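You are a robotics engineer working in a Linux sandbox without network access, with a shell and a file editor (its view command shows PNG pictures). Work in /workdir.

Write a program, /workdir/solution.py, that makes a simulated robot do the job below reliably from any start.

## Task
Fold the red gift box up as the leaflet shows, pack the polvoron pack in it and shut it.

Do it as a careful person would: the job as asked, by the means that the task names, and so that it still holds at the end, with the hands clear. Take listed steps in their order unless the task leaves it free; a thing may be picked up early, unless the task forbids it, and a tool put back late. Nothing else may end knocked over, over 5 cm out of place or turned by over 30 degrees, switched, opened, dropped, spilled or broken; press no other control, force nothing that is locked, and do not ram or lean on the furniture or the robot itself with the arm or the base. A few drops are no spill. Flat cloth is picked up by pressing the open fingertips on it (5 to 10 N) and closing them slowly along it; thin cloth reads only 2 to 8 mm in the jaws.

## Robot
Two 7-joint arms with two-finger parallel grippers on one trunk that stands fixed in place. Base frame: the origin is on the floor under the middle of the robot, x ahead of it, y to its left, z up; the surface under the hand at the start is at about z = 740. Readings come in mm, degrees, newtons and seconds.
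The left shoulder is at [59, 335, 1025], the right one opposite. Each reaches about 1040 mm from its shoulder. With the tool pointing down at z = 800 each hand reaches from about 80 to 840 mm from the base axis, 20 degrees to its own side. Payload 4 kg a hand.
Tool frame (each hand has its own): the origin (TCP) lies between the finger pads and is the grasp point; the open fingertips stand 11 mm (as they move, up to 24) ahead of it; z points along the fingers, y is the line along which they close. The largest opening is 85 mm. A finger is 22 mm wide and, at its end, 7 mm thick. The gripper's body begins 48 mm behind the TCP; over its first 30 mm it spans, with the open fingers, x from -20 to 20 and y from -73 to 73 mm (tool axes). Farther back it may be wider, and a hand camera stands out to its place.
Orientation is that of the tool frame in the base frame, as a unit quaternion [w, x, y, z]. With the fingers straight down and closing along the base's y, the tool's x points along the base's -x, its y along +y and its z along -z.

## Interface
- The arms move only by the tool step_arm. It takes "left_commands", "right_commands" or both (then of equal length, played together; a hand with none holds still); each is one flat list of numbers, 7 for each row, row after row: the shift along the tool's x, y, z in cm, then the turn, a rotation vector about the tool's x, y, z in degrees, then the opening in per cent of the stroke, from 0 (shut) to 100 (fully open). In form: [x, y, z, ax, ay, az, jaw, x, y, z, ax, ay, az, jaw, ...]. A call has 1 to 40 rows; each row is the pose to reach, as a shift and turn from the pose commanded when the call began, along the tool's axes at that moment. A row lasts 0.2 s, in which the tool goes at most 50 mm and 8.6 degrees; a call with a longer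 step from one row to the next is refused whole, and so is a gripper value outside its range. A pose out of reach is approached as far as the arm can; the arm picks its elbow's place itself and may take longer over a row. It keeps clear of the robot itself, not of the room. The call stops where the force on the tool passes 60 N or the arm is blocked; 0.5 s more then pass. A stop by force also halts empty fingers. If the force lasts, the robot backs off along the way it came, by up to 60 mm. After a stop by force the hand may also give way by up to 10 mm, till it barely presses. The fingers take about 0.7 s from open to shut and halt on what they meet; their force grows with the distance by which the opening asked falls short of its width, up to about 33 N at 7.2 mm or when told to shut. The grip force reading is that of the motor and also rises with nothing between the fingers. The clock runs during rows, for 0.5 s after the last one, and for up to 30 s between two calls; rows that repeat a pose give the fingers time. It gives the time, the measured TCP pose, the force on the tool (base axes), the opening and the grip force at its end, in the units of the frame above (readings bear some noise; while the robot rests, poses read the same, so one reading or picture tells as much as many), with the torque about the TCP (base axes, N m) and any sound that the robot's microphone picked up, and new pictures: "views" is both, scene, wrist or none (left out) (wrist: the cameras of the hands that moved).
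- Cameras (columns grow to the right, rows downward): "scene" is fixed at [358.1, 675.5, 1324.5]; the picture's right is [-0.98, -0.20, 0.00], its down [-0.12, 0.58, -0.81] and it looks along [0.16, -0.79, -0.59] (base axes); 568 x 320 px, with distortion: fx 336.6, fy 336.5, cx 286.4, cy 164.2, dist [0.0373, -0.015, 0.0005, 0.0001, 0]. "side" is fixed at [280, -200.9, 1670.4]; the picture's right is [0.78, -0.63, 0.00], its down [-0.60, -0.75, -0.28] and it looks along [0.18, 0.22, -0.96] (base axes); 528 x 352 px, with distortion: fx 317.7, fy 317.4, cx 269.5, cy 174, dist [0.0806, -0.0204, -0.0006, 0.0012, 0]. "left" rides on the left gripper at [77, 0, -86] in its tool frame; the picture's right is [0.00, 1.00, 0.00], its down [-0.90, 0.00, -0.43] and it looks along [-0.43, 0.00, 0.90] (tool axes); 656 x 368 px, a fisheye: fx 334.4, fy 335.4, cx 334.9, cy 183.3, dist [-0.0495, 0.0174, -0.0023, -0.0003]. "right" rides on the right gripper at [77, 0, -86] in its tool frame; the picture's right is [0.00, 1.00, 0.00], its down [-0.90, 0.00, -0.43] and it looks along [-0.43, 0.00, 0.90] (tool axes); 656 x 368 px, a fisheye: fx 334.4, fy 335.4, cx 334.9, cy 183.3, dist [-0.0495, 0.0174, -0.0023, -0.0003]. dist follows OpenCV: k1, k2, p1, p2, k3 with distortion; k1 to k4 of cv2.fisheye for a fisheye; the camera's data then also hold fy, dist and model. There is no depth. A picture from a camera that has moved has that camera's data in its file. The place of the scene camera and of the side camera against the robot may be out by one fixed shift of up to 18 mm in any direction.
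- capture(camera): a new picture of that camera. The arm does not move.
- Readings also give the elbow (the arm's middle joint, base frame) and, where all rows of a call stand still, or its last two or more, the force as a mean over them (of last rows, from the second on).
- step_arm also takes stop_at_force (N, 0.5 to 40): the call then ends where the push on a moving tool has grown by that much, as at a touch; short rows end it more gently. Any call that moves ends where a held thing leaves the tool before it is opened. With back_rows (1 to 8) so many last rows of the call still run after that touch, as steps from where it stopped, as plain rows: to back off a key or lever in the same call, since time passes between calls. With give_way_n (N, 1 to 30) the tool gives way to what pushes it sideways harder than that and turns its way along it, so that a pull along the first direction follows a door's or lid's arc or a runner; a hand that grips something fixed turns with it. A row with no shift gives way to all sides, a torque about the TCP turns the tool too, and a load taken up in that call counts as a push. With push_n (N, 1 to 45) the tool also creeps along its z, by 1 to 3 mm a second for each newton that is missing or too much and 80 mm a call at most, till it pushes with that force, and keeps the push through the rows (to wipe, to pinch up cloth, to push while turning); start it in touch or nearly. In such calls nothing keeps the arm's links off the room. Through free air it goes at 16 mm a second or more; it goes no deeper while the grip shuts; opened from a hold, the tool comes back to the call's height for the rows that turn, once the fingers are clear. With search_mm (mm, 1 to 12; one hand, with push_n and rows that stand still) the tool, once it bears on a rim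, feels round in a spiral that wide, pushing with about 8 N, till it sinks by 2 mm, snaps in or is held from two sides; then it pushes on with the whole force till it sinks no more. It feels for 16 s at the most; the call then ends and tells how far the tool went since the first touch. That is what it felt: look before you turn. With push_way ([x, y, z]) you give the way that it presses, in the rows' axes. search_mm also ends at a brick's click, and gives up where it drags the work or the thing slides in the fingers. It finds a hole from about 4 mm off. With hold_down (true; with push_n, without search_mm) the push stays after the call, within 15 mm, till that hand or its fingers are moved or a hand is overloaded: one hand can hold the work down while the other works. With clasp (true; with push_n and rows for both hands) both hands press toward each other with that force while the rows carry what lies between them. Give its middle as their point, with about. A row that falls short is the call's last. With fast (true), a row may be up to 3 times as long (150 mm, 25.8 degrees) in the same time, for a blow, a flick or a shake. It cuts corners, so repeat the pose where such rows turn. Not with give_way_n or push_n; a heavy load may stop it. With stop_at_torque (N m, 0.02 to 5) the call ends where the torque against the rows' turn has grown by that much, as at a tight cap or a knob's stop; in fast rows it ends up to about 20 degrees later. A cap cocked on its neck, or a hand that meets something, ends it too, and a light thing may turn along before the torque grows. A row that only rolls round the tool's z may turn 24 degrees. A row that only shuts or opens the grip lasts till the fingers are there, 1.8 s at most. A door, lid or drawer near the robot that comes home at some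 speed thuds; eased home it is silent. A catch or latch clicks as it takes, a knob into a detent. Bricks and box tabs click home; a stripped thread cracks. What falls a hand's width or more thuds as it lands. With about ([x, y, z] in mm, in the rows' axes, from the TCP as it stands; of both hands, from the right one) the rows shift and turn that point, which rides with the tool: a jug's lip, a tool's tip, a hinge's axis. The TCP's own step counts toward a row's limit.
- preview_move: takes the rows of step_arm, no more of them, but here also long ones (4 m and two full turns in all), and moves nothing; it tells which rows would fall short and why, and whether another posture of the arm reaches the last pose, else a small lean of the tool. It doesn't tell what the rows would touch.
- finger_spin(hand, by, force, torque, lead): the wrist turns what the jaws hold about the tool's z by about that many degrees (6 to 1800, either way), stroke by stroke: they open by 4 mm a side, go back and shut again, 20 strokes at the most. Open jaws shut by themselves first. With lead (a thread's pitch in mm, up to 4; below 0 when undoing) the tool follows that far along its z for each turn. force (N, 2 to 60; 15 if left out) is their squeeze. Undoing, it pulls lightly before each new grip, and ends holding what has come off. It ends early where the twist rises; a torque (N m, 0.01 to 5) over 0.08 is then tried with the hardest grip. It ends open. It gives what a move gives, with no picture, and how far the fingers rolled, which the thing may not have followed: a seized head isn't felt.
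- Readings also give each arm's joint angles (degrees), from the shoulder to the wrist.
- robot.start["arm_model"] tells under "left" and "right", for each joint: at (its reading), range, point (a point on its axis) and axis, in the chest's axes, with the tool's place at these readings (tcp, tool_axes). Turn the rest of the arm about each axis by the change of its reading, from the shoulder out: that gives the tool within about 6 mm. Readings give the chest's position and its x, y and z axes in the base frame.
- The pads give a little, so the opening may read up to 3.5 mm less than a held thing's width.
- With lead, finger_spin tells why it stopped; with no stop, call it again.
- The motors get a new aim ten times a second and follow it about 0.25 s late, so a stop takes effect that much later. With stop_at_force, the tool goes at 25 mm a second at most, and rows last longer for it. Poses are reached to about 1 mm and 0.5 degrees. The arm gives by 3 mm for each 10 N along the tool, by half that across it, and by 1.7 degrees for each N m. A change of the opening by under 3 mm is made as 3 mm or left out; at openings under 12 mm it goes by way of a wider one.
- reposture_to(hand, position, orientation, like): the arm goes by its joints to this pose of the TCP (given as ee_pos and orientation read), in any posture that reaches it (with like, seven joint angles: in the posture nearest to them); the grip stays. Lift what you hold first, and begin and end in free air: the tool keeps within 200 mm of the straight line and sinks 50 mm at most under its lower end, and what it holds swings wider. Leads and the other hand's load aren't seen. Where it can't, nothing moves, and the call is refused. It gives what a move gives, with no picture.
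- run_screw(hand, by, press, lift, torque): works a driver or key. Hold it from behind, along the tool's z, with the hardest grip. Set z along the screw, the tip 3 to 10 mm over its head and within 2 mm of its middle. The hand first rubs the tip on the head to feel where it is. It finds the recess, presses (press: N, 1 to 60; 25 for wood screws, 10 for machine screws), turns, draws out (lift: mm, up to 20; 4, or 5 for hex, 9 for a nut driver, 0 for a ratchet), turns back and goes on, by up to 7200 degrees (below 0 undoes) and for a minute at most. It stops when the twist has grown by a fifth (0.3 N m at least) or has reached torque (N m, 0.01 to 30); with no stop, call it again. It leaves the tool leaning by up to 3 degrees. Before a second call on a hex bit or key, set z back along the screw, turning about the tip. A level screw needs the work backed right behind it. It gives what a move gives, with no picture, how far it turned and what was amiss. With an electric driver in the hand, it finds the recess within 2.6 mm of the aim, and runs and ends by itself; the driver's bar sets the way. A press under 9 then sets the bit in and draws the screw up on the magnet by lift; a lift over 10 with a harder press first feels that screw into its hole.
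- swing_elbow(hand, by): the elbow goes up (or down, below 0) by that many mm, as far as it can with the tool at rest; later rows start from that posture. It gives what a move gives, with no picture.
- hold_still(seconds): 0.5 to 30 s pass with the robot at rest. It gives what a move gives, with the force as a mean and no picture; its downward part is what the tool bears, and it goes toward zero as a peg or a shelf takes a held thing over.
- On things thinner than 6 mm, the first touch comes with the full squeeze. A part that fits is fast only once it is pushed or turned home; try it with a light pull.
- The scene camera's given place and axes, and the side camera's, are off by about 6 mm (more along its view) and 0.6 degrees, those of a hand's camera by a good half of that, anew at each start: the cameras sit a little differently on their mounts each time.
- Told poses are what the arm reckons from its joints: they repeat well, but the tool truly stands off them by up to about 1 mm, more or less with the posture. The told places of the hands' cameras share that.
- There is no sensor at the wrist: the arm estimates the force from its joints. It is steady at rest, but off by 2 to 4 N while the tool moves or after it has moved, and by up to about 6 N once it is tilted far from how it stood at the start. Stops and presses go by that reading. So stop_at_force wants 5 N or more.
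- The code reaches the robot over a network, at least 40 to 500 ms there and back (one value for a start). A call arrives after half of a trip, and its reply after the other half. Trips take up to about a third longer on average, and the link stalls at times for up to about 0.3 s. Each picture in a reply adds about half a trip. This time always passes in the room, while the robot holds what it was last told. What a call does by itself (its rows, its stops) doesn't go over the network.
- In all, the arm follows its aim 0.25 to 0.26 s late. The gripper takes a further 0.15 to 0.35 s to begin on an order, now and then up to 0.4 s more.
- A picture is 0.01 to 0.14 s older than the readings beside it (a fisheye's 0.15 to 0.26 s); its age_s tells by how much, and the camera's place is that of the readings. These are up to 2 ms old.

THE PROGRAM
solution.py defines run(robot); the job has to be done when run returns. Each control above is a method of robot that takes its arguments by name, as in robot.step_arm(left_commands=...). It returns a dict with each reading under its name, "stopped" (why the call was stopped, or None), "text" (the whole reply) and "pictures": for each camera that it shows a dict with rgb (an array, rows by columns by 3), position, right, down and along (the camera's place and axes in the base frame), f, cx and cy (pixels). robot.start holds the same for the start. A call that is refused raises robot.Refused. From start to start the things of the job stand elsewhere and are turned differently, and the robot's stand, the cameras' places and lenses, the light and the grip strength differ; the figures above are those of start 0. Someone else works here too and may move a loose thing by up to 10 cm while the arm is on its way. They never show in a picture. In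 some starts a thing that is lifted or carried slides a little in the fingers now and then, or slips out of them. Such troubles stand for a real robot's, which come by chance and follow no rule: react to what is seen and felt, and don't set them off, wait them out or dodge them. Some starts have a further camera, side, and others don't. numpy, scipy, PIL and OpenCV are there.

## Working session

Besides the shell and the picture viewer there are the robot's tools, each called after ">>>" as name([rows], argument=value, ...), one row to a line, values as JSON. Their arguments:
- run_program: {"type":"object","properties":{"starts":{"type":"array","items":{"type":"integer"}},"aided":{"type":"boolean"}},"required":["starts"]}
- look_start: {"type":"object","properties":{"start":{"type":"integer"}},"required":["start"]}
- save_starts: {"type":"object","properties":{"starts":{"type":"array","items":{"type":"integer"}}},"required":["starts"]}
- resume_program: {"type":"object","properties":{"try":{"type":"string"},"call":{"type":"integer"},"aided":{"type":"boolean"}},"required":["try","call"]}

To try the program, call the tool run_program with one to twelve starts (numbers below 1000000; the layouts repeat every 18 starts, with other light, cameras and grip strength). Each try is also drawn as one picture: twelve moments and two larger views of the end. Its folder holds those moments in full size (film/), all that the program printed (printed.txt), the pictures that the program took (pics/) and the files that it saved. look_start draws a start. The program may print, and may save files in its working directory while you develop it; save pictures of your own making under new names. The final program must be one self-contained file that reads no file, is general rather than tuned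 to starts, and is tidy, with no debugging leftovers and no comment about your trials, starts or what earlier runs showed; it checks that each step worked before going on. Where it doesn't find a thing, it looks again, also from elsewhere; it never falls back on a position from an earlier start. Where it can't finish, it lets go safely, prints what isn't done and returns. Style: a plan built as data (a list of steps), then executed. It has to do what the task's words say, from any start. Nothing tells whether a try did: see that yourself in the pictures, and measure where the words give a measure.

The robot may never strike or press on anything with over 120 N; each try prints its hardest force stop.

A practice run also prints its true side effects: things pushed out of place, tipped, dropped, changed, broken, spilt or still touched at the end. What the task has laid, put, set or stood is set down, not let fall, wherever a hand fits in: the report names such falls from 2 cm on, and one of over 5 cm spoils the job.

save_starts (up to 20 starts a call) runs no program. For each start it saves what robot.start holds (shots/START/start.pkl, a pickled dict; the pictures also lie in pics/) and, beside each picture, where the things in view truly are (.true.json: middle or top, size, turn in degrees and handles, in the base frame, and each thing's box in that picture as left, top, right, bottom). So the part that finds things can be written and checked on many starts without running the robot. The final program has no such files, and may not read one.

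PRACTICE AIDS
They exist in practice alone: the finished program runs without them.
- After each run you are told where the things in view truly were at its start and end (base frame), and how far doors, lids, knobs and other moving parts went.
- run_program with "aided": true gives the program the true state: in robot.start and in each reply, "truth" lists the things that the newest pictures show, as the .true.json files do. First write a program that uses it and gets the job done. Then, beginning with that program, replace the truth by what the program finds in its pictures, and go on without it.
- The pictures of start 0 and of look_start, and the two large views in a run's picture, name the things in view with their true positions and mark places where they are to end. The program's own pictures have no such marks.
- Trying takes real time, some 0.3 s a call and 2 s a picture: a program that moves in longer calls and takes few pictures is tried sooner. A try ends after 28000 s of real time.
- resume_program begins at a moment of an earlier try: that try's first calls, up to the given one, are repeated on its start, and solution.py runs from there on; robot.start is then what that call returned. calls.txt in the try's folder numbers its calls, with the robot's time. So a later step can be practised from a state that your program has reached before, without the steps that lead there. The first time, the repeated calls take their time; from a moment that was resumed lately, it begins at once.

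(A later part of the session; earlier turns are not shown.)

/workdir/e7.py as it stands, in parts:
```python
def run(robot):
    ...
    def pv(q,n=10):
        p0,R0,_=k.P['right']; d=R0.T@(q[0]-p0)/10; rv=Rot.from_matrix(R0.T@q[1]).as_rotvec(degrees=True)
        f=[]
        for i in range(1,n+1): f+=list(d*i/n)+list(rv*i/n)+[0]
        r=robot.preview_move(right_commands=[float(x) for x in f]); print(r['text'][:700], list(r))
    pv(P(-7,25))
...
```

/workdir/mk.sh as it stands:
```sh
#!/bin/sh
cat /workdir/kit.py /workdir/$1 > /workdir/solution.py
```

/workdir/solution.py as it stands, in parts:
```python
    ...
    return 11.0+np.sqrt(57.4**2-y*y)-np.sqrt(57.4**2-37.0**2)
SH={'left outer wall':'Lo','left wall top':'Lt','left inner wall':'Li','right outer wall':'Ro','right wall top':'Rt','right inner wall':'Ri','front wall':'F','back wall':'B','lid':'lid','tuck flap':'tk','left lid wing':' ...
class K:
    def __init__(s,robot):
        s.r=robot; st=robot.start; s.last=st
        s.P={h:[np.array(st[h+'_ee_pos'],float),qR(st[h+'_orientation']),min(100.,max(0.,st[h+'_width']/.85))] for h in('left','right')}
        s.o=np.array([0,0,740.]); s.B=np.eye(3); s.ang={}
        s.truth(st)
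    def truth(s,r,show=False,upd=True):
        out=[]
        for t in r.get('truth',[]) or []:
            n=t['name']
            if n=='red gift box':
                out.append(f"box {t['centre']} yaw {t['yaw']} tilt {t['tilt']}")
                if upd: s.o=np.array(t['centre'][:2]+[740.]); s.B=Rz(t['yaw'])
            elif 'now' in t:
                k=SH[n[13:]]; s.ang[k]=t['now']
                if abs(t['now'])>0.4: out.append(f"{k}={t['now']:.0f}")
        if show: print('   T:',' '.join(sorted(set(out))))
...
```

View /workdir/v/a.png

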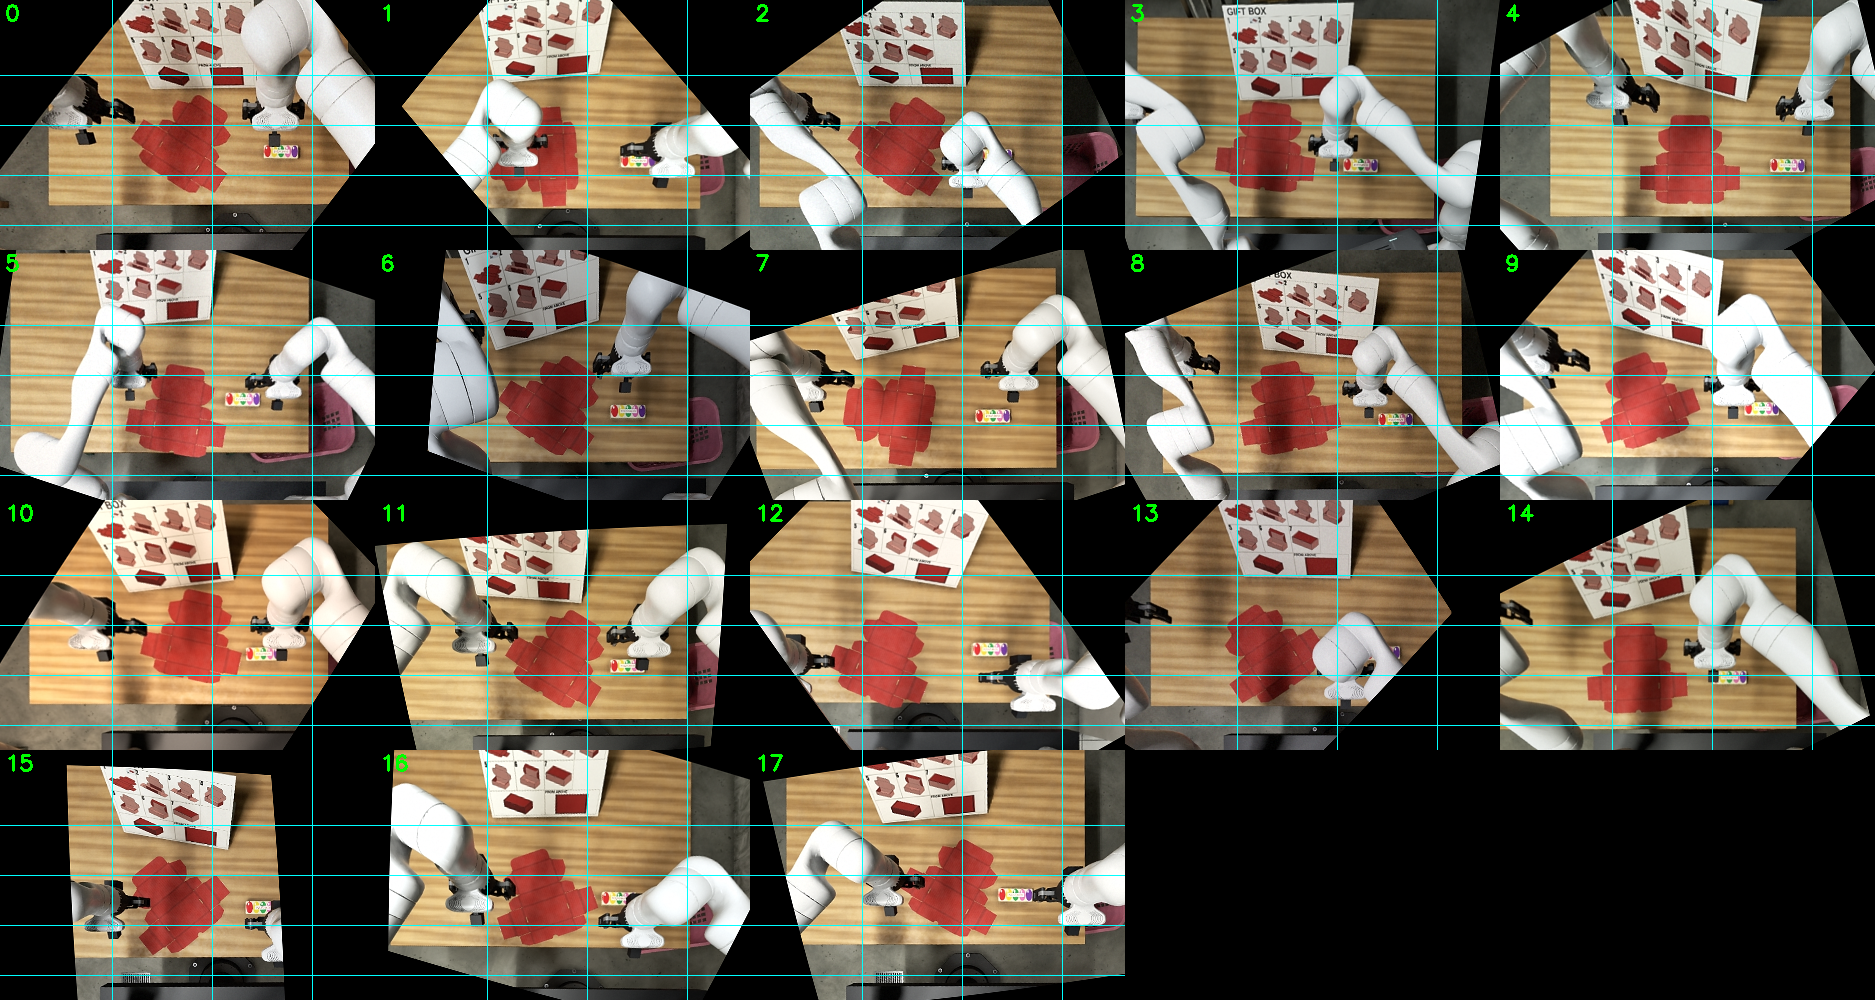

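```bash
cd /workdir
cat > kit.py <<'EOF'
import numpy as np, cv2, pickle
from scipy.spatial.transform import Rotation as Rot
np.set_printoptions(suppress=True,precision=1,linewidth=200)
def qR(q): return Rot.from_quat([q[1],q[2],q[3],q[0]]).as_matrix()
def Rz(a): return Rot.from_euler('z',a,degrees=True).as_matrix()
def sin(a): return np.sin(np.radians(a))
def cos(a): return np.cos(np.radians(a))
FLIP=np.diag([1.,-1,-1])
def tipz(w):
    y=37.0-(85.0-w)/2
    return 11.0+np.sqrt(57.4**2-y*y)-np.sqrt(57.4**2-37.0**2)
def ori(az,lx,ly): return Rot.from_rotvec([-ly,lx,0],degrees=True).as_matrix()@Rz(az)@FLIP
def unori(R):
    u=-R[:,2]; l=np.degrees(np.arccos(np.clip(u[2],-1,1))); n=np.hypot(u[0],u[1])+1e-12
    lx,ly=l*u[0]/n,l*u[1]/n
    M=Rot.from_rotvec([-ly,lx,0],degrees=True).as_matrix().T@R
    return np.degrees(np.arctan2(M[1,0],M[0,0])),lx,ly
MID={'left':-50,'right':50}
def wrap(a,m=0): return (a-m+180)%360-180+m
SH={'left outer wall':'Lo','left wall top':'Lt','left inner wall':'Li','right outer wall':'Ro','right wall top':'Rt','right inner wall':'Ri','front wall':'F','back wall':'B','lid':'lid','tuck flap':'tk','left lid wing':'Lw','right lid wing':'Rw','left front ear':'LFe','right front ear':'RFe','left back ear':'LBe','right back ear':'RBe'}
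def Q(p,az,lean=0,to=0,w=0,off=(0,0)):
    # box frame pose: point p is the fingertip point off=(tool x, tool y)
    return dict(p=p,az=az,lean=lean,to=to,w=w,off=off)
class K:
    # state vector: tip xyz (base), az, lx, ly, w
    def __init__(s,robot):
        s.r=robot; st=robot.start; s.last=st; s.S={}
        for h in MID: s.sync(h,st); 
        s.o=np.array([0,0,740.]); s.yaw=0; s.ang={}
        s.truth(st,True)
    @property
    def B(s): return Rz(s.yaw)
    def sync(s,h,r,w=None):
        R=qR(r[h+'_orientation']); az,lx,ly=unori(R)
        if w is None: w=min(85,max(0,r[h+'_width']))
        az=wrap(az,s.S[h][3] if h in s.S else MID[h])
        s.S[h]=np.r_[np.array(r[h+'_ee_pos'])+R[:,2]*tipz(w),az,lx,ly,w]
    def truth(s,r,show=False,upd=True):
        out=[]
        for t in r.get('truth',[]) or []:
            n=t['name']
            if n=='red gift box':
                out.append(f"box {t['centre']} yaw {t['yaw']} tilt {t['tilt']}")
                if upd: s.o=np.array(t['centre'][:2]+[740.]); s.yaw=t['yaw']
            elif 'now' in t:
                k=SH[n[13:]]; s.ang[k]=t['now']
                if abs(t['now'])>0.9: out.append(f"{k}={t['now']:.0f}")
        if show: print('   T:',' '.join(sorted(set(out))))
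    def state(s,h,q):
        if not isinstance(q,dict): return np.array(q,float)
        az=wrap(q['az']+s.yaw,MID[h]); to=q['to']+s.yaw; lx,ly=q['lean']*cos(to),q['lean']*sin(to)
        return np.r_[s.o+s.B@np.array(q['p'],float)-ori(az,lx,ly)@np.r_[q['off'],0],az,lx,ly,q['w']]
    @staticmethod
    def tcp(v):
        R=ori(*v[3:6]); return v[:3]-R[:,2]*tipz(v[6]),R
    def go(s,L=None,R=None,v=35,hold=1,tag='',upd=False,va=7.5,**k):
        ways={h:[s.state(h,q) for q in (w if isinstance(w,list) else [w])] for h,w in(('left',L),('right',R)) if w is not None}
        m=max(len(w) for w in ways.values()); n=np.ones(m,int)
        for h,w in ways.items():
            w+= [w[-1]]*(m-len(w)); cur=s.S[h]
            for i,q in enumerate(w):
                d=q-cur
                n[i]=max(n[i],int(np.ceil(max(np.linalg.norm(d[:3])/v,(abs(d[3])+np.hypot(d[4],d[5]))/va,abs(d[6])/20)-1e-6)));cur=q
        rows={}
        for h,w in ways.items():
            cur=s.S[h]; rows[h]=[]
            for q,mm in zip(w,n): rows[h]+=[cur+(q-cur)*i/mm for i in range(1,mm+1)]; cur=q
            rows[h]+=[cur]*hold
        N=n.sum()+hold
        for a in range(0,N,40):
            kw=dict(k)
            if a+40<N: kw.pop('views',None)
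            for h in rows:
                p0,R0=s.tcp(s.S[h]); f=[]
                for q in rows[h][a:a+40]:
                    p,R_=s.tcp(q); f+=list(R0.T@(p-p0)/10)+list(Rot.from_matrix(R0.T@R_).as_rotvec(degrees=True))+[min(100,max(0,q[6]/.85))]
                kw[h+'_commands']=[float(x) for x in f]
            r=s.r.step_arm(**kw); s.last=r
            for h in rows:
                s.S[h]=rows[h][min(a+39,N-1)]
                short=f'{h} hand out of reach' in r['text']
                if r['stopped'] or 'push_n' in k or short: s.sync(h,r,s.S[h][6])
                if short and (tag is None or a+40<N): s.show(r,[h],'SHORT')
            if r['stopped']: break
        if tag is not None or r['stopped']: s.show(r,ways,tag)
        if 'views' in k: s.truth(r,True,upd)
        return r
    def tip(s,h,r=None):
        r=r or s.last; R=qR(r[h+'_orientation'])
        return s.B.T@(np.array(r[h+'_ee_pos'])+R[:,2]*tipz(max(0,r[h+'_width']))-s.o)
    def show(s,r,hs,tag):
        snd=[l.replace('approached as far as the arm can','').replace('(1 is at the shoulder)','') for l in r['text'].split('\n') if not l.startswith(('left_','right_','chest','clock','stopped','left joints','right joints'))]
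        print(f"{tag} t{r['clock']:.0f}",' '.join(f"{h[0].upper()}{s.tip(h,r)} F{np.round(s.B.T@np.array(r.get(h+'_mean force',r[h+'_contact_force']))).astype(int)} w{r[h+'_width']:.0f} j7 {r[h+'_joint angles'][6]:.0f}" for h in hs),(r['stopped'] or '')[:70],' '.join(snd)[:170])
    def look(s,*cams,upd=False):
        for c in cams:
            r=s.r.capture(camera=c); s.truth(r,True,upd)
        return r
EOF
cat > e6.py <<'EOF'
def run(robot):
    k=K(robot)
    k.go(L=Q([0,260,150],-90),R=Q([0,-40,150],90),tag=None)
    k.go(L=Q([0,256,20],-90,off=(11,0)),R=Q([0,-35,20],90,55,-90,60))
    k.go(R=Q([0,-35,-2],90,55,-90,60),v=4)
    P=lambda y,z,l=0: Q([0,y,z],-90,l,90,off=(11,0))
    k.go(L=[P(256,4),P(256,1),P(256,-2)],hold=2)
    k.go(L=P(242,-2),v=2)
    def A(a,r,l): return P(202.8+r*cos(a),r*sin(a)-1.5,l)
    k.go(L=[A(a,39,a) for a in range(5,31,5)],v=3); k.look('side')
    k.go(L=[P(225,22,40),P(200,22,50)],v=5); k.look('side')
    k.go(L=[P(150,22,55),P(100,22,55)],v=10); k.look('side')
    def A(a,r,l): return P(51+r*cos(a),r*sin(a),l)
    k.go(L=[A(45,40,55),A(60,40,55),A(90,40,45)],v=8); k.look('side')
    k.go(L=[A(110,40,30),A(130,40,15)],v=8); k.look('scene')
    k.go(L=[A(145,40,5)],v=5); k.look('scene')
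    k.go(L=[A(160,40,0),P(11,4,0)],v=4); k.look('scene')
    k.go(L=[A(150,40,0),A(120,40,30),A(90,45,50),P(120,40,50)],v=10,hold=3); k.look('scene')
EOF
./mk.sh e6.py
```

```text
(no output)
```

>>> run_program(starts=[1], aided=true)

```text
start 1: the program ran to its end; ended at 35 s after 21 calls; force stops 0; side effects: gift box is still touched; picture: runs/012_start1/film.png
truly, at the start (base frame, mm): red gift box middle [486.0, 151.0, 741.0], turned 4.0 degrees; polvoron pack middle [469.0, -187.0, 753.0], turned -91.0 degrees; red gift box inside top [486.0, 155.0, 742.0], turned 4.0 degrees; red gift box back wall middle [481.0, 228.0, 741.0], turned to -0.0 degrees (shut 90.0, open 0.0); red gift box lid middle [476.0, 304.0, 741.0], turned to -0.0 degrees (shut 90.0, open 0.0); red gift box right lid wing middle [578.0, 312.0, 741.0], turned to 0.0 degrees (shut 90.0, open 0.0); red gift box left lid wing middle [375.0, 299.0, 741.0], turned to 0.0 degrees (shut 90.0, open 0.0); red gift box right back ear middle [591.0, 233.0, 741.0], turned to 0.0 degrees (shut 90.0, open 0.0); red gift box left back ear middle [371.0, 219.0, 741.0], turned to 0.0 degrees (shut 90.0, open 0.0); red gift box tuck flap middle [472.0, 376.0, 741.0], turned to -0.0 degrees (shut 90.0, open 0.0); red gift box right outer wall middle [603.0, 158.0, 741.0], turned to -0.0 degrees (shut 90.0, open 0.0); red gift box left outer wall middle [369.0, 144.0, 741.0], turned to -0.0 degrees (shut 90.0, open 0.0); red gift box right wall top middle [631.0, 160.0, 741.0], turned to -0.0 degrees (shut 90.0, open 0.0); red gift box left wall top middle [341.0, 142.0, 741.0], turned to -0.0 degrees (shut 90.0, open 0.0); red gift box front wall middle [491.0, 74.0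, 741.0], turned to 0.0 degrees (shut 90.0, open 0.0); red gift box right inner wall middle [659.0, 162.0, 741.0], turned to -0.0 degrees (shut 90.0, open 0.0)
truly, at the end (base frame, mm): red gift box middle [489.0, 136.0, 741.0], turned 3.0 degrees; polvoron pack middle [469.0, -187.0, 753.0], turned -91.0 degrees; red gift box inside top [489.0, 140.0, 742.0], turned 3.0 degrees; red gift box lid middle [480.0, 289.0, 741.0], turned to -0.2 degrees (shut 90.0, open 0.0); red gift box front wall middle [494.0, 60.0, 741.0], turned to 0.5 degrees (shut 90.0, open 0.0); red gift box tuck flap middle [476.0, 361.0, 745.0], turned to 9.3 degrees (shut 90.0, open 0.0); red gift box back wall middle [484.0, 213.0, 741.0], turned to 0.1 degrees (shut 90.0, open 0.0); red gift box left lid wing middle [378.0, 285.0, 741.0], turned to 0.4 degrees (shut 90.0, open 0.0); red gift box right lid wing middle [581.0, 297.0, 741.0], turned to 0.4 degrees (shut 90.0, open 0.0); red gift box left front ear middle [383.0, 55.0, 741.0], turned to 0.4 degrees (shut 90.0, open 0.0); red gift box right front ear middle [604.0, 68.0, 741.0], turned to 0.1 degrees (shut 90.0, open 0.0); red gift box left outer wall middle [372.0, 130.0, 741.0], turned to 0.3 degrees (shut 90.0, open 0.0); red gift box right outer wall middle [606.0, 143.0, 741.0], turned to 0.1 degrees (shut 90.0, open 0.0); red gift box left back ear middle [374.0, 205.0, 741.0], turned to 0.3 degrees (shut 90.0, open 0.0); red gift box left wall top middle [344.0, 128.0, 741.0], turned to -0.0 degrees (shut 90.0, open 0.0); red gift box right back ear middle [595.0, 218.0, 741.0], turned to 0.2 degrees (shut 90.0, open 0.0)
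truly, parts that move: red gift box back wall turns from 90 (shut) to 0 (open) degrees: -0 at the start, -0 to 0.2 on the way, 0.1 at the end; red gift box lid turns from 90 (shut) to 0 (open) degrees: -0 at the start, -0.4 to 5.7 on the way, -0.2 at the end; red gift box right lid wing turns from 90 (shut) to 0 (open) degrees: 0 at the start, 0 to 0.4 on the way, 0.4 at the end; red gift box left lid wing turns from 90 (shut) to 0 (open) degrees: 0 at the start, 0 to 0.4 on the way, 0.4 at the end; red gift box right back ear turns from 90 (shut) to 0 (open) degrees: 0 at the start, 0 to 0.2 on the way, 0.2 at the end; red gift box left back ear turns from 90 (shut) to 0 (open) degrees: 0 at the start, 0 to 0.3 on the way, 0.3 at the end; red gift box tuck flap turns from 90 (shut) to 0 (open) degrees: -0 at the start, -0 to 9.3 on the way, 9.3 at the end; red gift box right outer wall turns from 90 (shut) to 0 (open) degrees: -0 at the start, -0 to 0.1 on the way, 0.1 at the end
   T: box [486.0, 151.0, 741.0] yaw 4.0 tilt 0
 t6 L[  0.2 267.2  20.1] F[1 2 1] w0 j7 71 R[  0.3 -35.2  20.6] F[ 0 -2  0] w60 j7 110  
 t8 R[  0.5 -35.   10.4] F[-3 -5 20] w63 j7 111  
 t10 L[ -0.5 267.3  -0.4] F[0 2 7] w0 j7 70  
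 t12 L[  0.3 260.7  -0.3] F[-1 13  7] w0 j7 68  
 t14 L[  1.5 255.8  13. ] F[ 2 17  2] w0 j7 98  
   T: box [487.0, 150.0, 741.0] yaw 3.0 tilt 0 lid=6 tk=5
 t17 L[ -0.4 206.9  14. ] F[0 5 2] w0 j7 108  
   T: box [489.0, 135.0, 741.0] yaw 3.0 tilt 0 tk=8
 t21 L[  0.3 106.4  13.5] F[1 4 0] w0 j7 105  
   T: box [489.0, 135.0, 741.0] yaw 3.0 tilt 0 tk=9
 t24 L[-0.1 59.  32.2] F[0 3 2] w0 j7 94  
   T: box [489.0, 135.0, 741.0] yaw 3.0 tilt 0 tk=9
 t26 L[-0.3 35.5 28.1] F[1 2 2] w0 j7 67  
   T: box [489.0, 135.0, 741.0] yaw 3.0 tilt 0
 t27 L[-0.5 29.8 22.3] F[1 3 2] w0 j7 56  
   T: box [489.0, 135.0, 741.0] yaw 3.0 tilt 0
 t30 L[-0.2 22.   4.5] F[3 2 1] w0 j7 50  
   T: box [489.0, 135.0, 741.0] yaw 3.0 tilt 0
 t35 L[  0.2 127.3  32.1] F[2 3 1] w0 j7 102  
   T: box [489.0, 136.0, 741.0] yaw 3.0 tilt 0 tk=9
```

```bash
cd /workdir; cat > e8.py <<'EOF'
def pry(k,h,edge,d,L,az,pre,lk,amax,press=-2):
    # edge: point on the edge, d: azimuth of the inward direction
    u=np.array([cos(d),sin(d),0]); e=np.array([edge[0],edge[1],0.]); Z=np.array([0,0,1.])
    off=(11*round(cos(az-d)),0)
    P=lambda s,z,l=0: Q(e+u*s+Z*z,az,l,d+180,off=off)
    G=lambda w,**kw: k.go(**{h[0].upper():w},**kw)
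    G(P(-7,20),tag=None); G([P(-7,4),P(-7,1),P(-7,press)],hold=2,tag=None)
    G(P(pre,press),v=2)
    def A(a): return P(L-(L-pre)*cos(a),(L-pre)*sin(a)-1.5,lk*a)
    for a in range(10,amax+1,10):
        G([A(a-5),A(a)],v=3,hold=1)
    k.look('side')
    G(P(-15,30,0),v=15,hold=2,tag=None); k.look('side')
def run(robot):
    k=K(robot)
    k.go(L=Q([0,60,150],-90,w=85),R=Q([-30,-120,100],90),tag=None)
    k.go(L=Q([-10,10,20],-90,35,90,85),tag=None)
    k.go(L=Q([-10,10,-5],-90,35,90,85),v=4)
    pry(k,'right',(-30,-102),90,51,90,7,.5,50)
    k.go(L=Q([-10,10,40],-90,35,90,85),R=Q([-30,-110,100],90),tag=None)
    k.go(L=Q([0,260,100],-90),R=Q([0,0,100],90,w=85),tag=None)
    k.go(R=Q([0,150,20],90,35,-90,85),tag=None)
    k.go(R=Q([0,150,-5],90,35,-90,85),v=4)
    pry(k,'left',(0,248),-90,45,-90,7,.5,50)
EOF
./mk.sh e8.py
```

```text
(no output)
```

>>> run_program(starts=[1], aided=true)

```text
start 1: the program ran to its end; ended at 49 s after 29 calls; force stops 0; side effects: gift box lid is still touched; picture: runs/013_start1/film.png
truly, at the start (base frame, mm): red gift box middle [486.0, 151.0, 741.0], turned 4.0 degrees; polvoron pack middle [469.0, -187.0, 753.0], turned -91.0 degrees; red gift box inside top [486.0, 155.0, 742.0], turned 4.0 degrees; red gift box back wall middle [481.0, 228.0, 741.0], turned to -0.0 degrees (shut 90.0, open 0.0); red gift box lid middle [476.0, 304.0, 741.0], turned to -0.0 degrees (shut 90.0, open 0.0); red gift box right lid wing middle [578.0, 312.0, 741.0], turned to 0.0 degrees (shut 90.0, open 0.0); red gift box left lid wing middle [375.0, 299.0, 741.0], turned to 0.0 degrees (shut 90.0, open 0.0); red gift box right back ear middle [591.0, 233.0, 741.0], turned to 0.0 degrees (shut 90.0, open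 0.0); red gift box left back ear middle [371.0, 219.0, 741.0], turned to 0.0 degrees (shut 90.0, open 0.0); red gift box tuck flap middle [472.0, 376.0, 741.0], turned to -0.0 degrees (shut 90.0, open 0.0); red gift box right outer wall middle [603.0, 158.0, 741.0], turned to -0.0 degrees (shut 90.0, open 0.0); red gift box left outer wall middle [369.0, 144.0, 741.0], turned to -0.0 degrees (shut 90.0, open 0.0); red gift box right wall top middle [631.0, 160.0, 741.0], turned to -0.0 degrees (shut 90.0, open 0.0); red gift box left wall top middle [341.0, 142.0, 741.0], turned to -0.0 degrees (shut 90.0, open 0.0); red gift box front wall middle [491.0, 74.0, 741.0], turned to 0.0 degrees (shut 90.0, open 0.0); red gift box right inner wall middle [659.0, 162.0, 741.0], turned to -0.0 degrees (shut 90.0, open 0.0)
truly, at the end (base frame, mm): red gift box middle [488.0, 151.0, 741.0], turned 3.0 degrees; polvoron pack middle [469.0, -187.0, 753.0], turned -91.0 degrees; red gift box inside top [487.0, 155.0, 742.0], turned 3.0 degrees; red gift box lid middle [479.0, 304.0, 741.0], turned to 0.1 degrees (shut 90.0, open 0.0); red gift box tuck flap middle [474.0, 376.0, 748.0], turned to 17.5 degrees (shut 90.0, open 0.0); red gift box back wall middle [483.0, 228.0, 741.0], turned to -0.1 degrees (shut 90.0, open 0.0); red gift box left lid wing middle [377.0, 299.0, 741.0], turned to 0.2 degrees (shut 90.0, open 0.0); red gift box right lid wing middle [580.0, 312.0, 741.0], turned to 0.1 degrees (shut 90.0, open 0.0); red gift box left back ear middle [373.0, 220.0, 741.0], turned to 0.1 degrees (shut 90.0, open 0.0); red gift box right back ear middle [593.0, 233.0, 741.0], turned to 0.1 degrees (shut 90.0, open 0.0); red gift box left outer wall middle [371.0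, 144.0, 741.0], turned to 0.0 degrees (shut 90.0, open 0.0); red gift box right outer wall middle [604.0, 158.0, 741.0], turned to 0.0 degrees (shut 90.0, open 0.0); red gift box left wall top middle [343.0, 143.0, 741.0], turned to -0.0 degrees (shut 90.0, open 0.0); red gift box right wall top middle [633.0, 160.0, 741.0], turned to -0.0 degrees (shut 90.0, open 0.0); red gift box front wall middle [492.0, 76.0, 749.0], turned to 18.7 degrees (shut 90.0, open 0.0); red gift box left inner wall middle [315.0, 141.0, 741.0], turned to -0.0 degrees (shut 90.0, open 0.0)
truly, parts that move: red gift box back wall turns from 90 (shut) to 0 (open) degrees: -0 at the start, -0.1 to -0 on the way, -0.1 at the end; red gift box lid turns from 90 (shut) to 0 (open) degrees: -0 at the start, -0 to 0.1 on the way, 0.1 at the end; red gift box right lid wing turns from 90 (shut) to 0 (open) degrees: 0 at the start, 0 to 0.1 on the way, 0.1 at the end; red gift box left lid wing turns from 90 (shut) to 0 (open) degrees: 0 at the start, 0 to 0.2 on the way, 0.2 at the end; red gift box right back ear turns from 90 (shut) to 0 (open) degrees: 0 at the start, 0 to 0.1 on the way, 0.1 at the end; red gift box left back ear turns from 90 (shut) to 0 (open) degrees: 0 at the start, 0 to 0.1 on the way, 0.1 at the end; red gift box tuck flap turns from 90 (shut) to 0 (open) degrees: -0 at the start, -0 to 41.8 on the way, 17.5 at the end; red gift box right outer wall turns from 90 (shut) to 0 (open) degrees: -0 at the start, -0 to -0 on the way, 0 at the end
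   T: box [486.0, 151.0, 741.0] yaw 4.0 tilt 0
 t8 L[-9.3 10.4  7.7] F[-2  5 30] w86 j7 77  
 t13 R[ -29.4 -113.4   -0.1] F[ -2 -10   9] w0 j7 52  
 t15 R[ -29.2 -112.9    3.2] F[  0 -10   0] w0 j7 56  
 t17 R[ -29.4 -111.8    9.4] F[  1 -10   1] w0 j7 60  
 t18 R[ -29.1 -109.    17.1] F[ -1 -12   3] w0 j7 65  
 t20 R[ -29.2 -104.2   24.6] F[ -2 -15   6] w0 j7 70  
 t22 R[-29.2 -97.2  31.8] F[ -4 -15  11] w0 j7 74  
   T: F=44 box [486.0, 151.0, 741.0] yaw 4.0 tilt 0
   T: F=19 box [486.0, 151.0, 741.0] yaw 4.0 tilt 0
 t33 R[  0.9 151.    8.1] F[-4 -6 17] w86 j7 66  
 t38 L[  0.3 261.5  -0.2] F[ 2 15  7] w0 j7 64  
 t40 L[  0.3 259.8   4.6] F[ 1 14  3] w0 j7 70  
 t41 L[  0.1 258.1   9.7] F[ 0 16  1] w0 j7 76  
 t43 L[  0.6 255.1  16.5] F[ 0 15  6] w0 j7 82  
 t44 L[  0.8 251.9  21.6] F[ 1 17  7] w0 j7 86  
 t46 L[  0.5 246.9  26.7] F[-2 18 10] w0 j7 90  
   T: F=19 box [487.0, 150.0, 741.0] yaw 3.0 tilt 0 tk=42
   T: F=19 box [488.0, 151.0, 741.0] yaw 3.0 tilt 0 tk=18
```

```bash
cd /workdir && ls && cat kit.py && cat e8.py && cat lib.py sheet.py mk.sh
```

```text
e1.py
e2.py
e3.py
e4.py
e5.py
e6.py
e7.py
e8.py
kit.py
lib.py
mk.sh
pics
runs
sheet.py
shots
solution.py
start0
v
import numpy as np, cv2, pickle
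from scipy.spatial.transform import Rotation as Rot
np.set_printoptions(suppress=True,precision=1,linewidth=200)
def qR(q): return Rot.from_quat([q[1],q[2],q[3],q[0]]).as_matrix()
def Rz(a): return Rot.from_euler('z',a,degrees=True).as_matrix()
def sin(a): return np.sin(np.radians(a))
def cos(a): return np.cos(np.radians(a))
FLIP=np.diag([1.,-1,-1])
def tipz(w):
    y=37.0-(85.0-w)/2
    return 11.0+np.sqrt(57.4**2-y*y)-np.sqrt(57.4**2-37.0**2)
def ori(az,lx,ly): return Rot.from_rotvec([-ly,lx,0],degrees=True).as_matrix()@Rz(az)@FLIP
def unori(R):
    u=-R[:,2]; l=np.degrees(np.arccos(np.clip(u[2],-1,1))); n=np.hypot(u[0],u[1])+1e-12
    lx,ly=l*u[0]/n,l*u[1]/n
    M=Rot.from_rotvec([-ly,lx,0],degrees=True).as_matrix().T@R
    return np.degrees(np.arctan2(M[1,0],M[0,0])),lx,ly
MID={'left':-50,'right':50}
def wrap(a,m=0): return (a-m+180)%360-180+m
SH={'left outer wall':'Lo','left wall top':'Lt','left inner wall':'Li','right outer wall':'Ro','right wall top':'Rt','right inner wall':'Ri','front wall':'F','back wall':'B','lid':'lid','tuck flap':'tk','left lid wing':'Lw','right lid wing':'Rw','left front ear':'LFe','right front ear':'RFe','left back ear':'LBe','right back ear':'RBe'}
def Q(p,az,lean=0,to=0,w=0,off=(0,0)):
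    # box frame pose: point p is the fingertip point off=(tool x, tool y)
    return dict(p=p,az=az,lean=lean,to=to,w=w,off=off)
class K:
    # state vector: tip xyz (base), az, lx, ly, w
    def __init__(s,robot):
        s.r=robot; st=robot.start; s.last=st; s.S={}
        for h in MID: s.sync(h,st); 
        s.o=np.array([0,0,740.]); s.yaw=0; s.ang={}
        s.truth(st,True)
    @property
    def B(s): return Rz(s.yaw)
    def sync(s,h,r,w=None):
        R=qR(r[h+'_orientation']); az,lx,ly=unori(R)
        if w is None: w=min(85,max(0,r[h+'_width']))
        az=wrap(az,s.S[h][3] if h in s.S else MID[h])
        s.S[h]=np.r_[np.array(r[h+'_ee_pos'])+R[:,2]*tipz(w),az,lx,ly,w]
    def truth(s,r,show=False,upd=True):
        out=[]
        for t in r.get('truth',[]) or []:
            n=t['name']
            if n=='red gift box':
                out.append(f"box {t['centre']} yaw {t['yaw']} tilt {t['tilt']}")
                if upd: s.o=np.array(t['centre'][:2]+[740.]); s.yaw=t['yaw']
            elif 'now' in t:
                k=SH[n[13:]]; s.ang[k]=t['now']
                if abs(t['now'])>0.9: out.append(f"{k}={t['now']:.0f}")
        if show: print('   T:',' '.join(sorted(set(out))))
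    def state(s,h,q):
        if not isinstance(q,dict): return np.array(q,float)
        az=wrap(q['az']+s.yaw,MID[h]); to=q['to']+s.yaw; lx,ly=q['lean']*cos(to),q['lean']*sin(to)
        return np.r_[s.o+s.B@np.array(q['p'],float)-ori(az,lx,ly)@np.r_[q['off'],0],az,lx,ly,q['w']]
    @staticmethod
    def tcp(v):
        R=ori(*v[3:6]); return v[:3]-R[:,2]*tipz(v[6]),R
    def go(s,L=None,R=None,v=35,hold=1,tag='',upd=False,va=7.5,**k):
        ways={h:[s.state(h,q) for q in (w if isinstance(w,list) else [w])] for h,w in(('left',L),('right',R)) if w is not None}
        m=max(len(w) for w in ways.values()); n=np.ones(m,int)
        for h,w in ways.items():
            w+= [w[-1]]*(m-len(w)); cur=s.S[h]
            for i,q in enumerate(w):
                d=q-cur
                n[i]=max(n[i],int(np.ceil(max(np.linalg.norm(d[:3])/v,(abs(d[3])+np.hypot(d[4],d[5]))/va,abs(d[6])/20)-1e-6)));cur=q
        rows={}
        for h,w in ways.items():
            cur=s.S[h]; rows[h]=[]
            for q,mm in zip(w,n): rows[h]+=[cur+(q-cur)*i/mm for i in range(1,mm+1)]; cur=q
            rows[h]+=[cur]*hold
        N=n.sum()+hold
        for a in range(0,N,40):
            kw=dict(k)
            if a+40<N: kw.pop('views',None)
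            for h in rows:
                p0,R0=s.tcp(s.S[h]); f=[]
                for q in rows[h][a:a+40]:
                    p,R_=s.tcp(q); f+=list(R0.T@(p-p0)/10)+list(Rot.from_matrix(R0.T@R_).as_rotvec(degrees=True))+[min(100,max(0,q[6]/.85))]
                kw[h+'_commands']=[float(x) for x in f]
            r=s.r.step_arm(**kw); s.last=r
            for h in rows:
                s.S[h]=rows[h][min(a+39,N-1)]
                short=f'{h} hand out of reach' in r['text']
                if r['stopped'] or 'push_n' in k or short: s.sync(h,r,s.S[h][6])
                if short and (tag is None or a+40<N): s.show(r,[h],'SHORT')
            if r['stopped']: break
        if tag is not None or r['stopped']: s.show(r,ways,tag)
        if 'views' in k: s.truth(r,True,upd)
        return r
    def tip(s,h,r=None):
        r=r or s.last; R=qR(r[h+'_orientation'])
        return s.B.T@(np.array(r[h+'_ee_pos'])+R[:,2]*tipz(max(0,r[h+'_width']))-s.o)
    def show(s,r,hs,tag):
        snd=[l.replace('approached as far as the arm can','').replace('(1 is at the shoulder)','') for l in r['text'].split('\n') if not l.startswith(('left_','right_','chest','clock','stopped','left joints','right joints'))]
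        print(f"{tag} t{r['clock']:.0f}",' '.join(f"{h[0].upper()}{s.tip(h,r)} F{np.round(s.B.T@np.array(r.get(h+'_mean force',r[h+'_contact_force']))).astype(int)} w{r[h+'_width']:.0f} j7 {r[h+'_joint angles'][6]:.0f}" for h in hs),(r['stopped'] or '')[:70],' '.join(snd)[:170])
    def look(s,*cams,upd=False):
        for c in cams:
            r=s.r.capture(camera=c); s.truth(r,True,upd)
        return r
def pry(k,h,edge,d,L,az,pre,lk,amax,press=-2):
    # edge: point on the edge, d: azimuth of the inward direction
    u=np.array([cos(d),sin(d),0]); e=np.array([edge[0],edge[1],0.]); Z=np.array([0,0,1.])
    off=(11*round(cos(az-d)),0)
    P=lambda s,z,l=0: Q(e+u*s+Z*z,az,l,d+180,off=off)
    G=lambda w,**kw: k.go(**{h[0].upper():w},**kw)
    G(P(-7,20),tag=None); G([P(-7,4),P(-7,1),P(-7,press)],hold=2,tag=None)
    G(P(pre,press),v=2)
    def A(a): return P(L-(L-pre)*cos(a),(L-pre)*sin(a)-1.5,lk*a)
    for a in range(10,amax+1,10):
        G([A(a-5),A(a)],v=3,hold=1)
    k.look('side')
    G(P(-15,30,0),v=15,hold=2,tag=None); k.look('side')
def run(robot):
    k=K(robot)
    k.go(L=Q([0,60,150],-90,w=85),R=Q([-30,-120,100],90),tag=None)
    k.go(L=Q([-10,10,20],-90,35,90,85),tag=None)
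    k.go(L=Q([-10,10,-5],-90,35,90,85),v=4)
    pry(k,'right',(-30,-102),90,51,90,7,.5,50)
    k.go(L=Q([-10,10,40],-90,35,90,85),R=Q([-30,-110,100],90),tag=None)
    k.go(L=Q([0,260,100],-90),R=Q([0,0,100],90,w=85),tag=None)
    k.go(R=Q([0,150,20],90,35,-90,85),tag=None)
    k.go(R=Q([0,150,-5],90,35,-90,85),v=4)
    pry(k,'left',(0,248),-90,45,-90,7,.5,50)
import numpy as np, cv2
from scipy.spatial.transform import Rotation as Rot, Slerp
def qR(q): return Rot.from_quat([q[1],q[2],q[3],q[0]]).as_matrix()
def Rq(R):
    q=Rot.from_matrix(R).as_quat(); return [q[3],q[0],q[1],q[2]]
import json
def loadcam(png):
    c=json.load(open(png.replace('.png','.json'))); c['rgb']=cv2.imread(png)[:,:,::-1].copy()
    for k in('position','right','down','along','dist'): c[k]=np.array(c[k],float)
    return c
def project(c,P):
    d=np.asarray(P,float)-c['position']; x=d@c['right']; y=d@c['down']; z=d@c['along']; k=c['dist']
    if c['model']=='fisheye':
        r=np.hypot(x,y)+1e-9; t=np.arctan2(r,z); t2=t*t
        s=t*(1+t2*(k[0]+t2*(k[1]+t2*(k[2]+t2*k[3]))))/r; u,v=x*s,y*s
    else:
        z=np.maximum(z,1e-3); a,b=x/z,y/z; r2=np.minimum(a*a+b*b,2.5); s=1+r2*(k[0]+r2*(k[1]+r2*k[4]))
        u=a*s+2*k[2]*a*b+k[3]*(r2+2*a*a); v=b*s+k[2]*(r2+2*b*b)+2*k[3]*a*b
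    return np.stack([c['f']*u+c['cx'],c['fy']*v+c['cy']],-1)
def rectify(c,o,ex,ey,w,h):
    j,i=np.meshgrid(np.arange(w),np.arange(h))
    P=np.array(o)+j[...,None]*np.array(ex)+i[...,None]*np.array(ey)
    uv=project(c,P).astype(np.float32)
    return cv2.remap(c['rgb'],uv[...,0],uv[...,1],cv2.INTER_CUBIC)
import sys,cv2,glob,numpy as np
# usage: sheet.py run cam i0:i1[:step] cols scale [x0,y0,x1,y1] [gamma]
run,cam,sl,cols,sc=sys.argv[1:6]
d=sorted(glob.glob(f'/workdir/runs/{run}_*'))[0] if run!='last' else sorted(glob.glob('/workdir/runs/*'),key=lambda s:int(s.split('/')[-1].split('_')[0]))[-1]
f=sorted(glob.glob(d+'/film/*.png')) if cam=='film' else sorted(x for c in cam.split(',') for x in glob.glob(d+f'/pics/*_{c}.png'))
f=f[slice(*[int(x) if x else None for x in sl.split(':')])] if ':' in sl else [f[int(i)] for i in sl.split(',')]
ims=[]
for x in f:
    im=cv2.imread(x)
    if len(sys.argv)>6 and sys.argv[6]!='-':
        a=list(map(int,sys.argv[6].split(','))); im=im[a[1]:a[3],a[0]:a[2]]
    im=cv2.resize(im,None,fx=float(sc),fy=float(sc),interpolation=cv2.INTER_CUBIC if float(sc)>1 else cv2.INTER_AREA)
    if len(sys.argv)>7: im=(255*(im/255.)**float(sys.argv[7])).astype('uint8')
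    cv2.putText(im,x.split('/')[-1][:-4],(4,14),0,0.5,(255,255,0),1); ims.append(im)
H=max(i.shape[0] for i in ims);W=max(i.shape[1] for i in ims);c=int(cols)
ims=[np.pad(i,((0,H-i.shape[0]),(0,W-i.shape[1]),(0,0))) for i in ims]
while len(ims)%c: ims.append(ims[0]*0)
cv2.imwrite('/workdir/v/a.png',np.vstack([np.hstack(ims[i:i+c]) for i in range(0,len(ims),c)]))
#!/bin/sh
cat /workdir/kit.py /workdir/$1 > /workdir/solution.py
```

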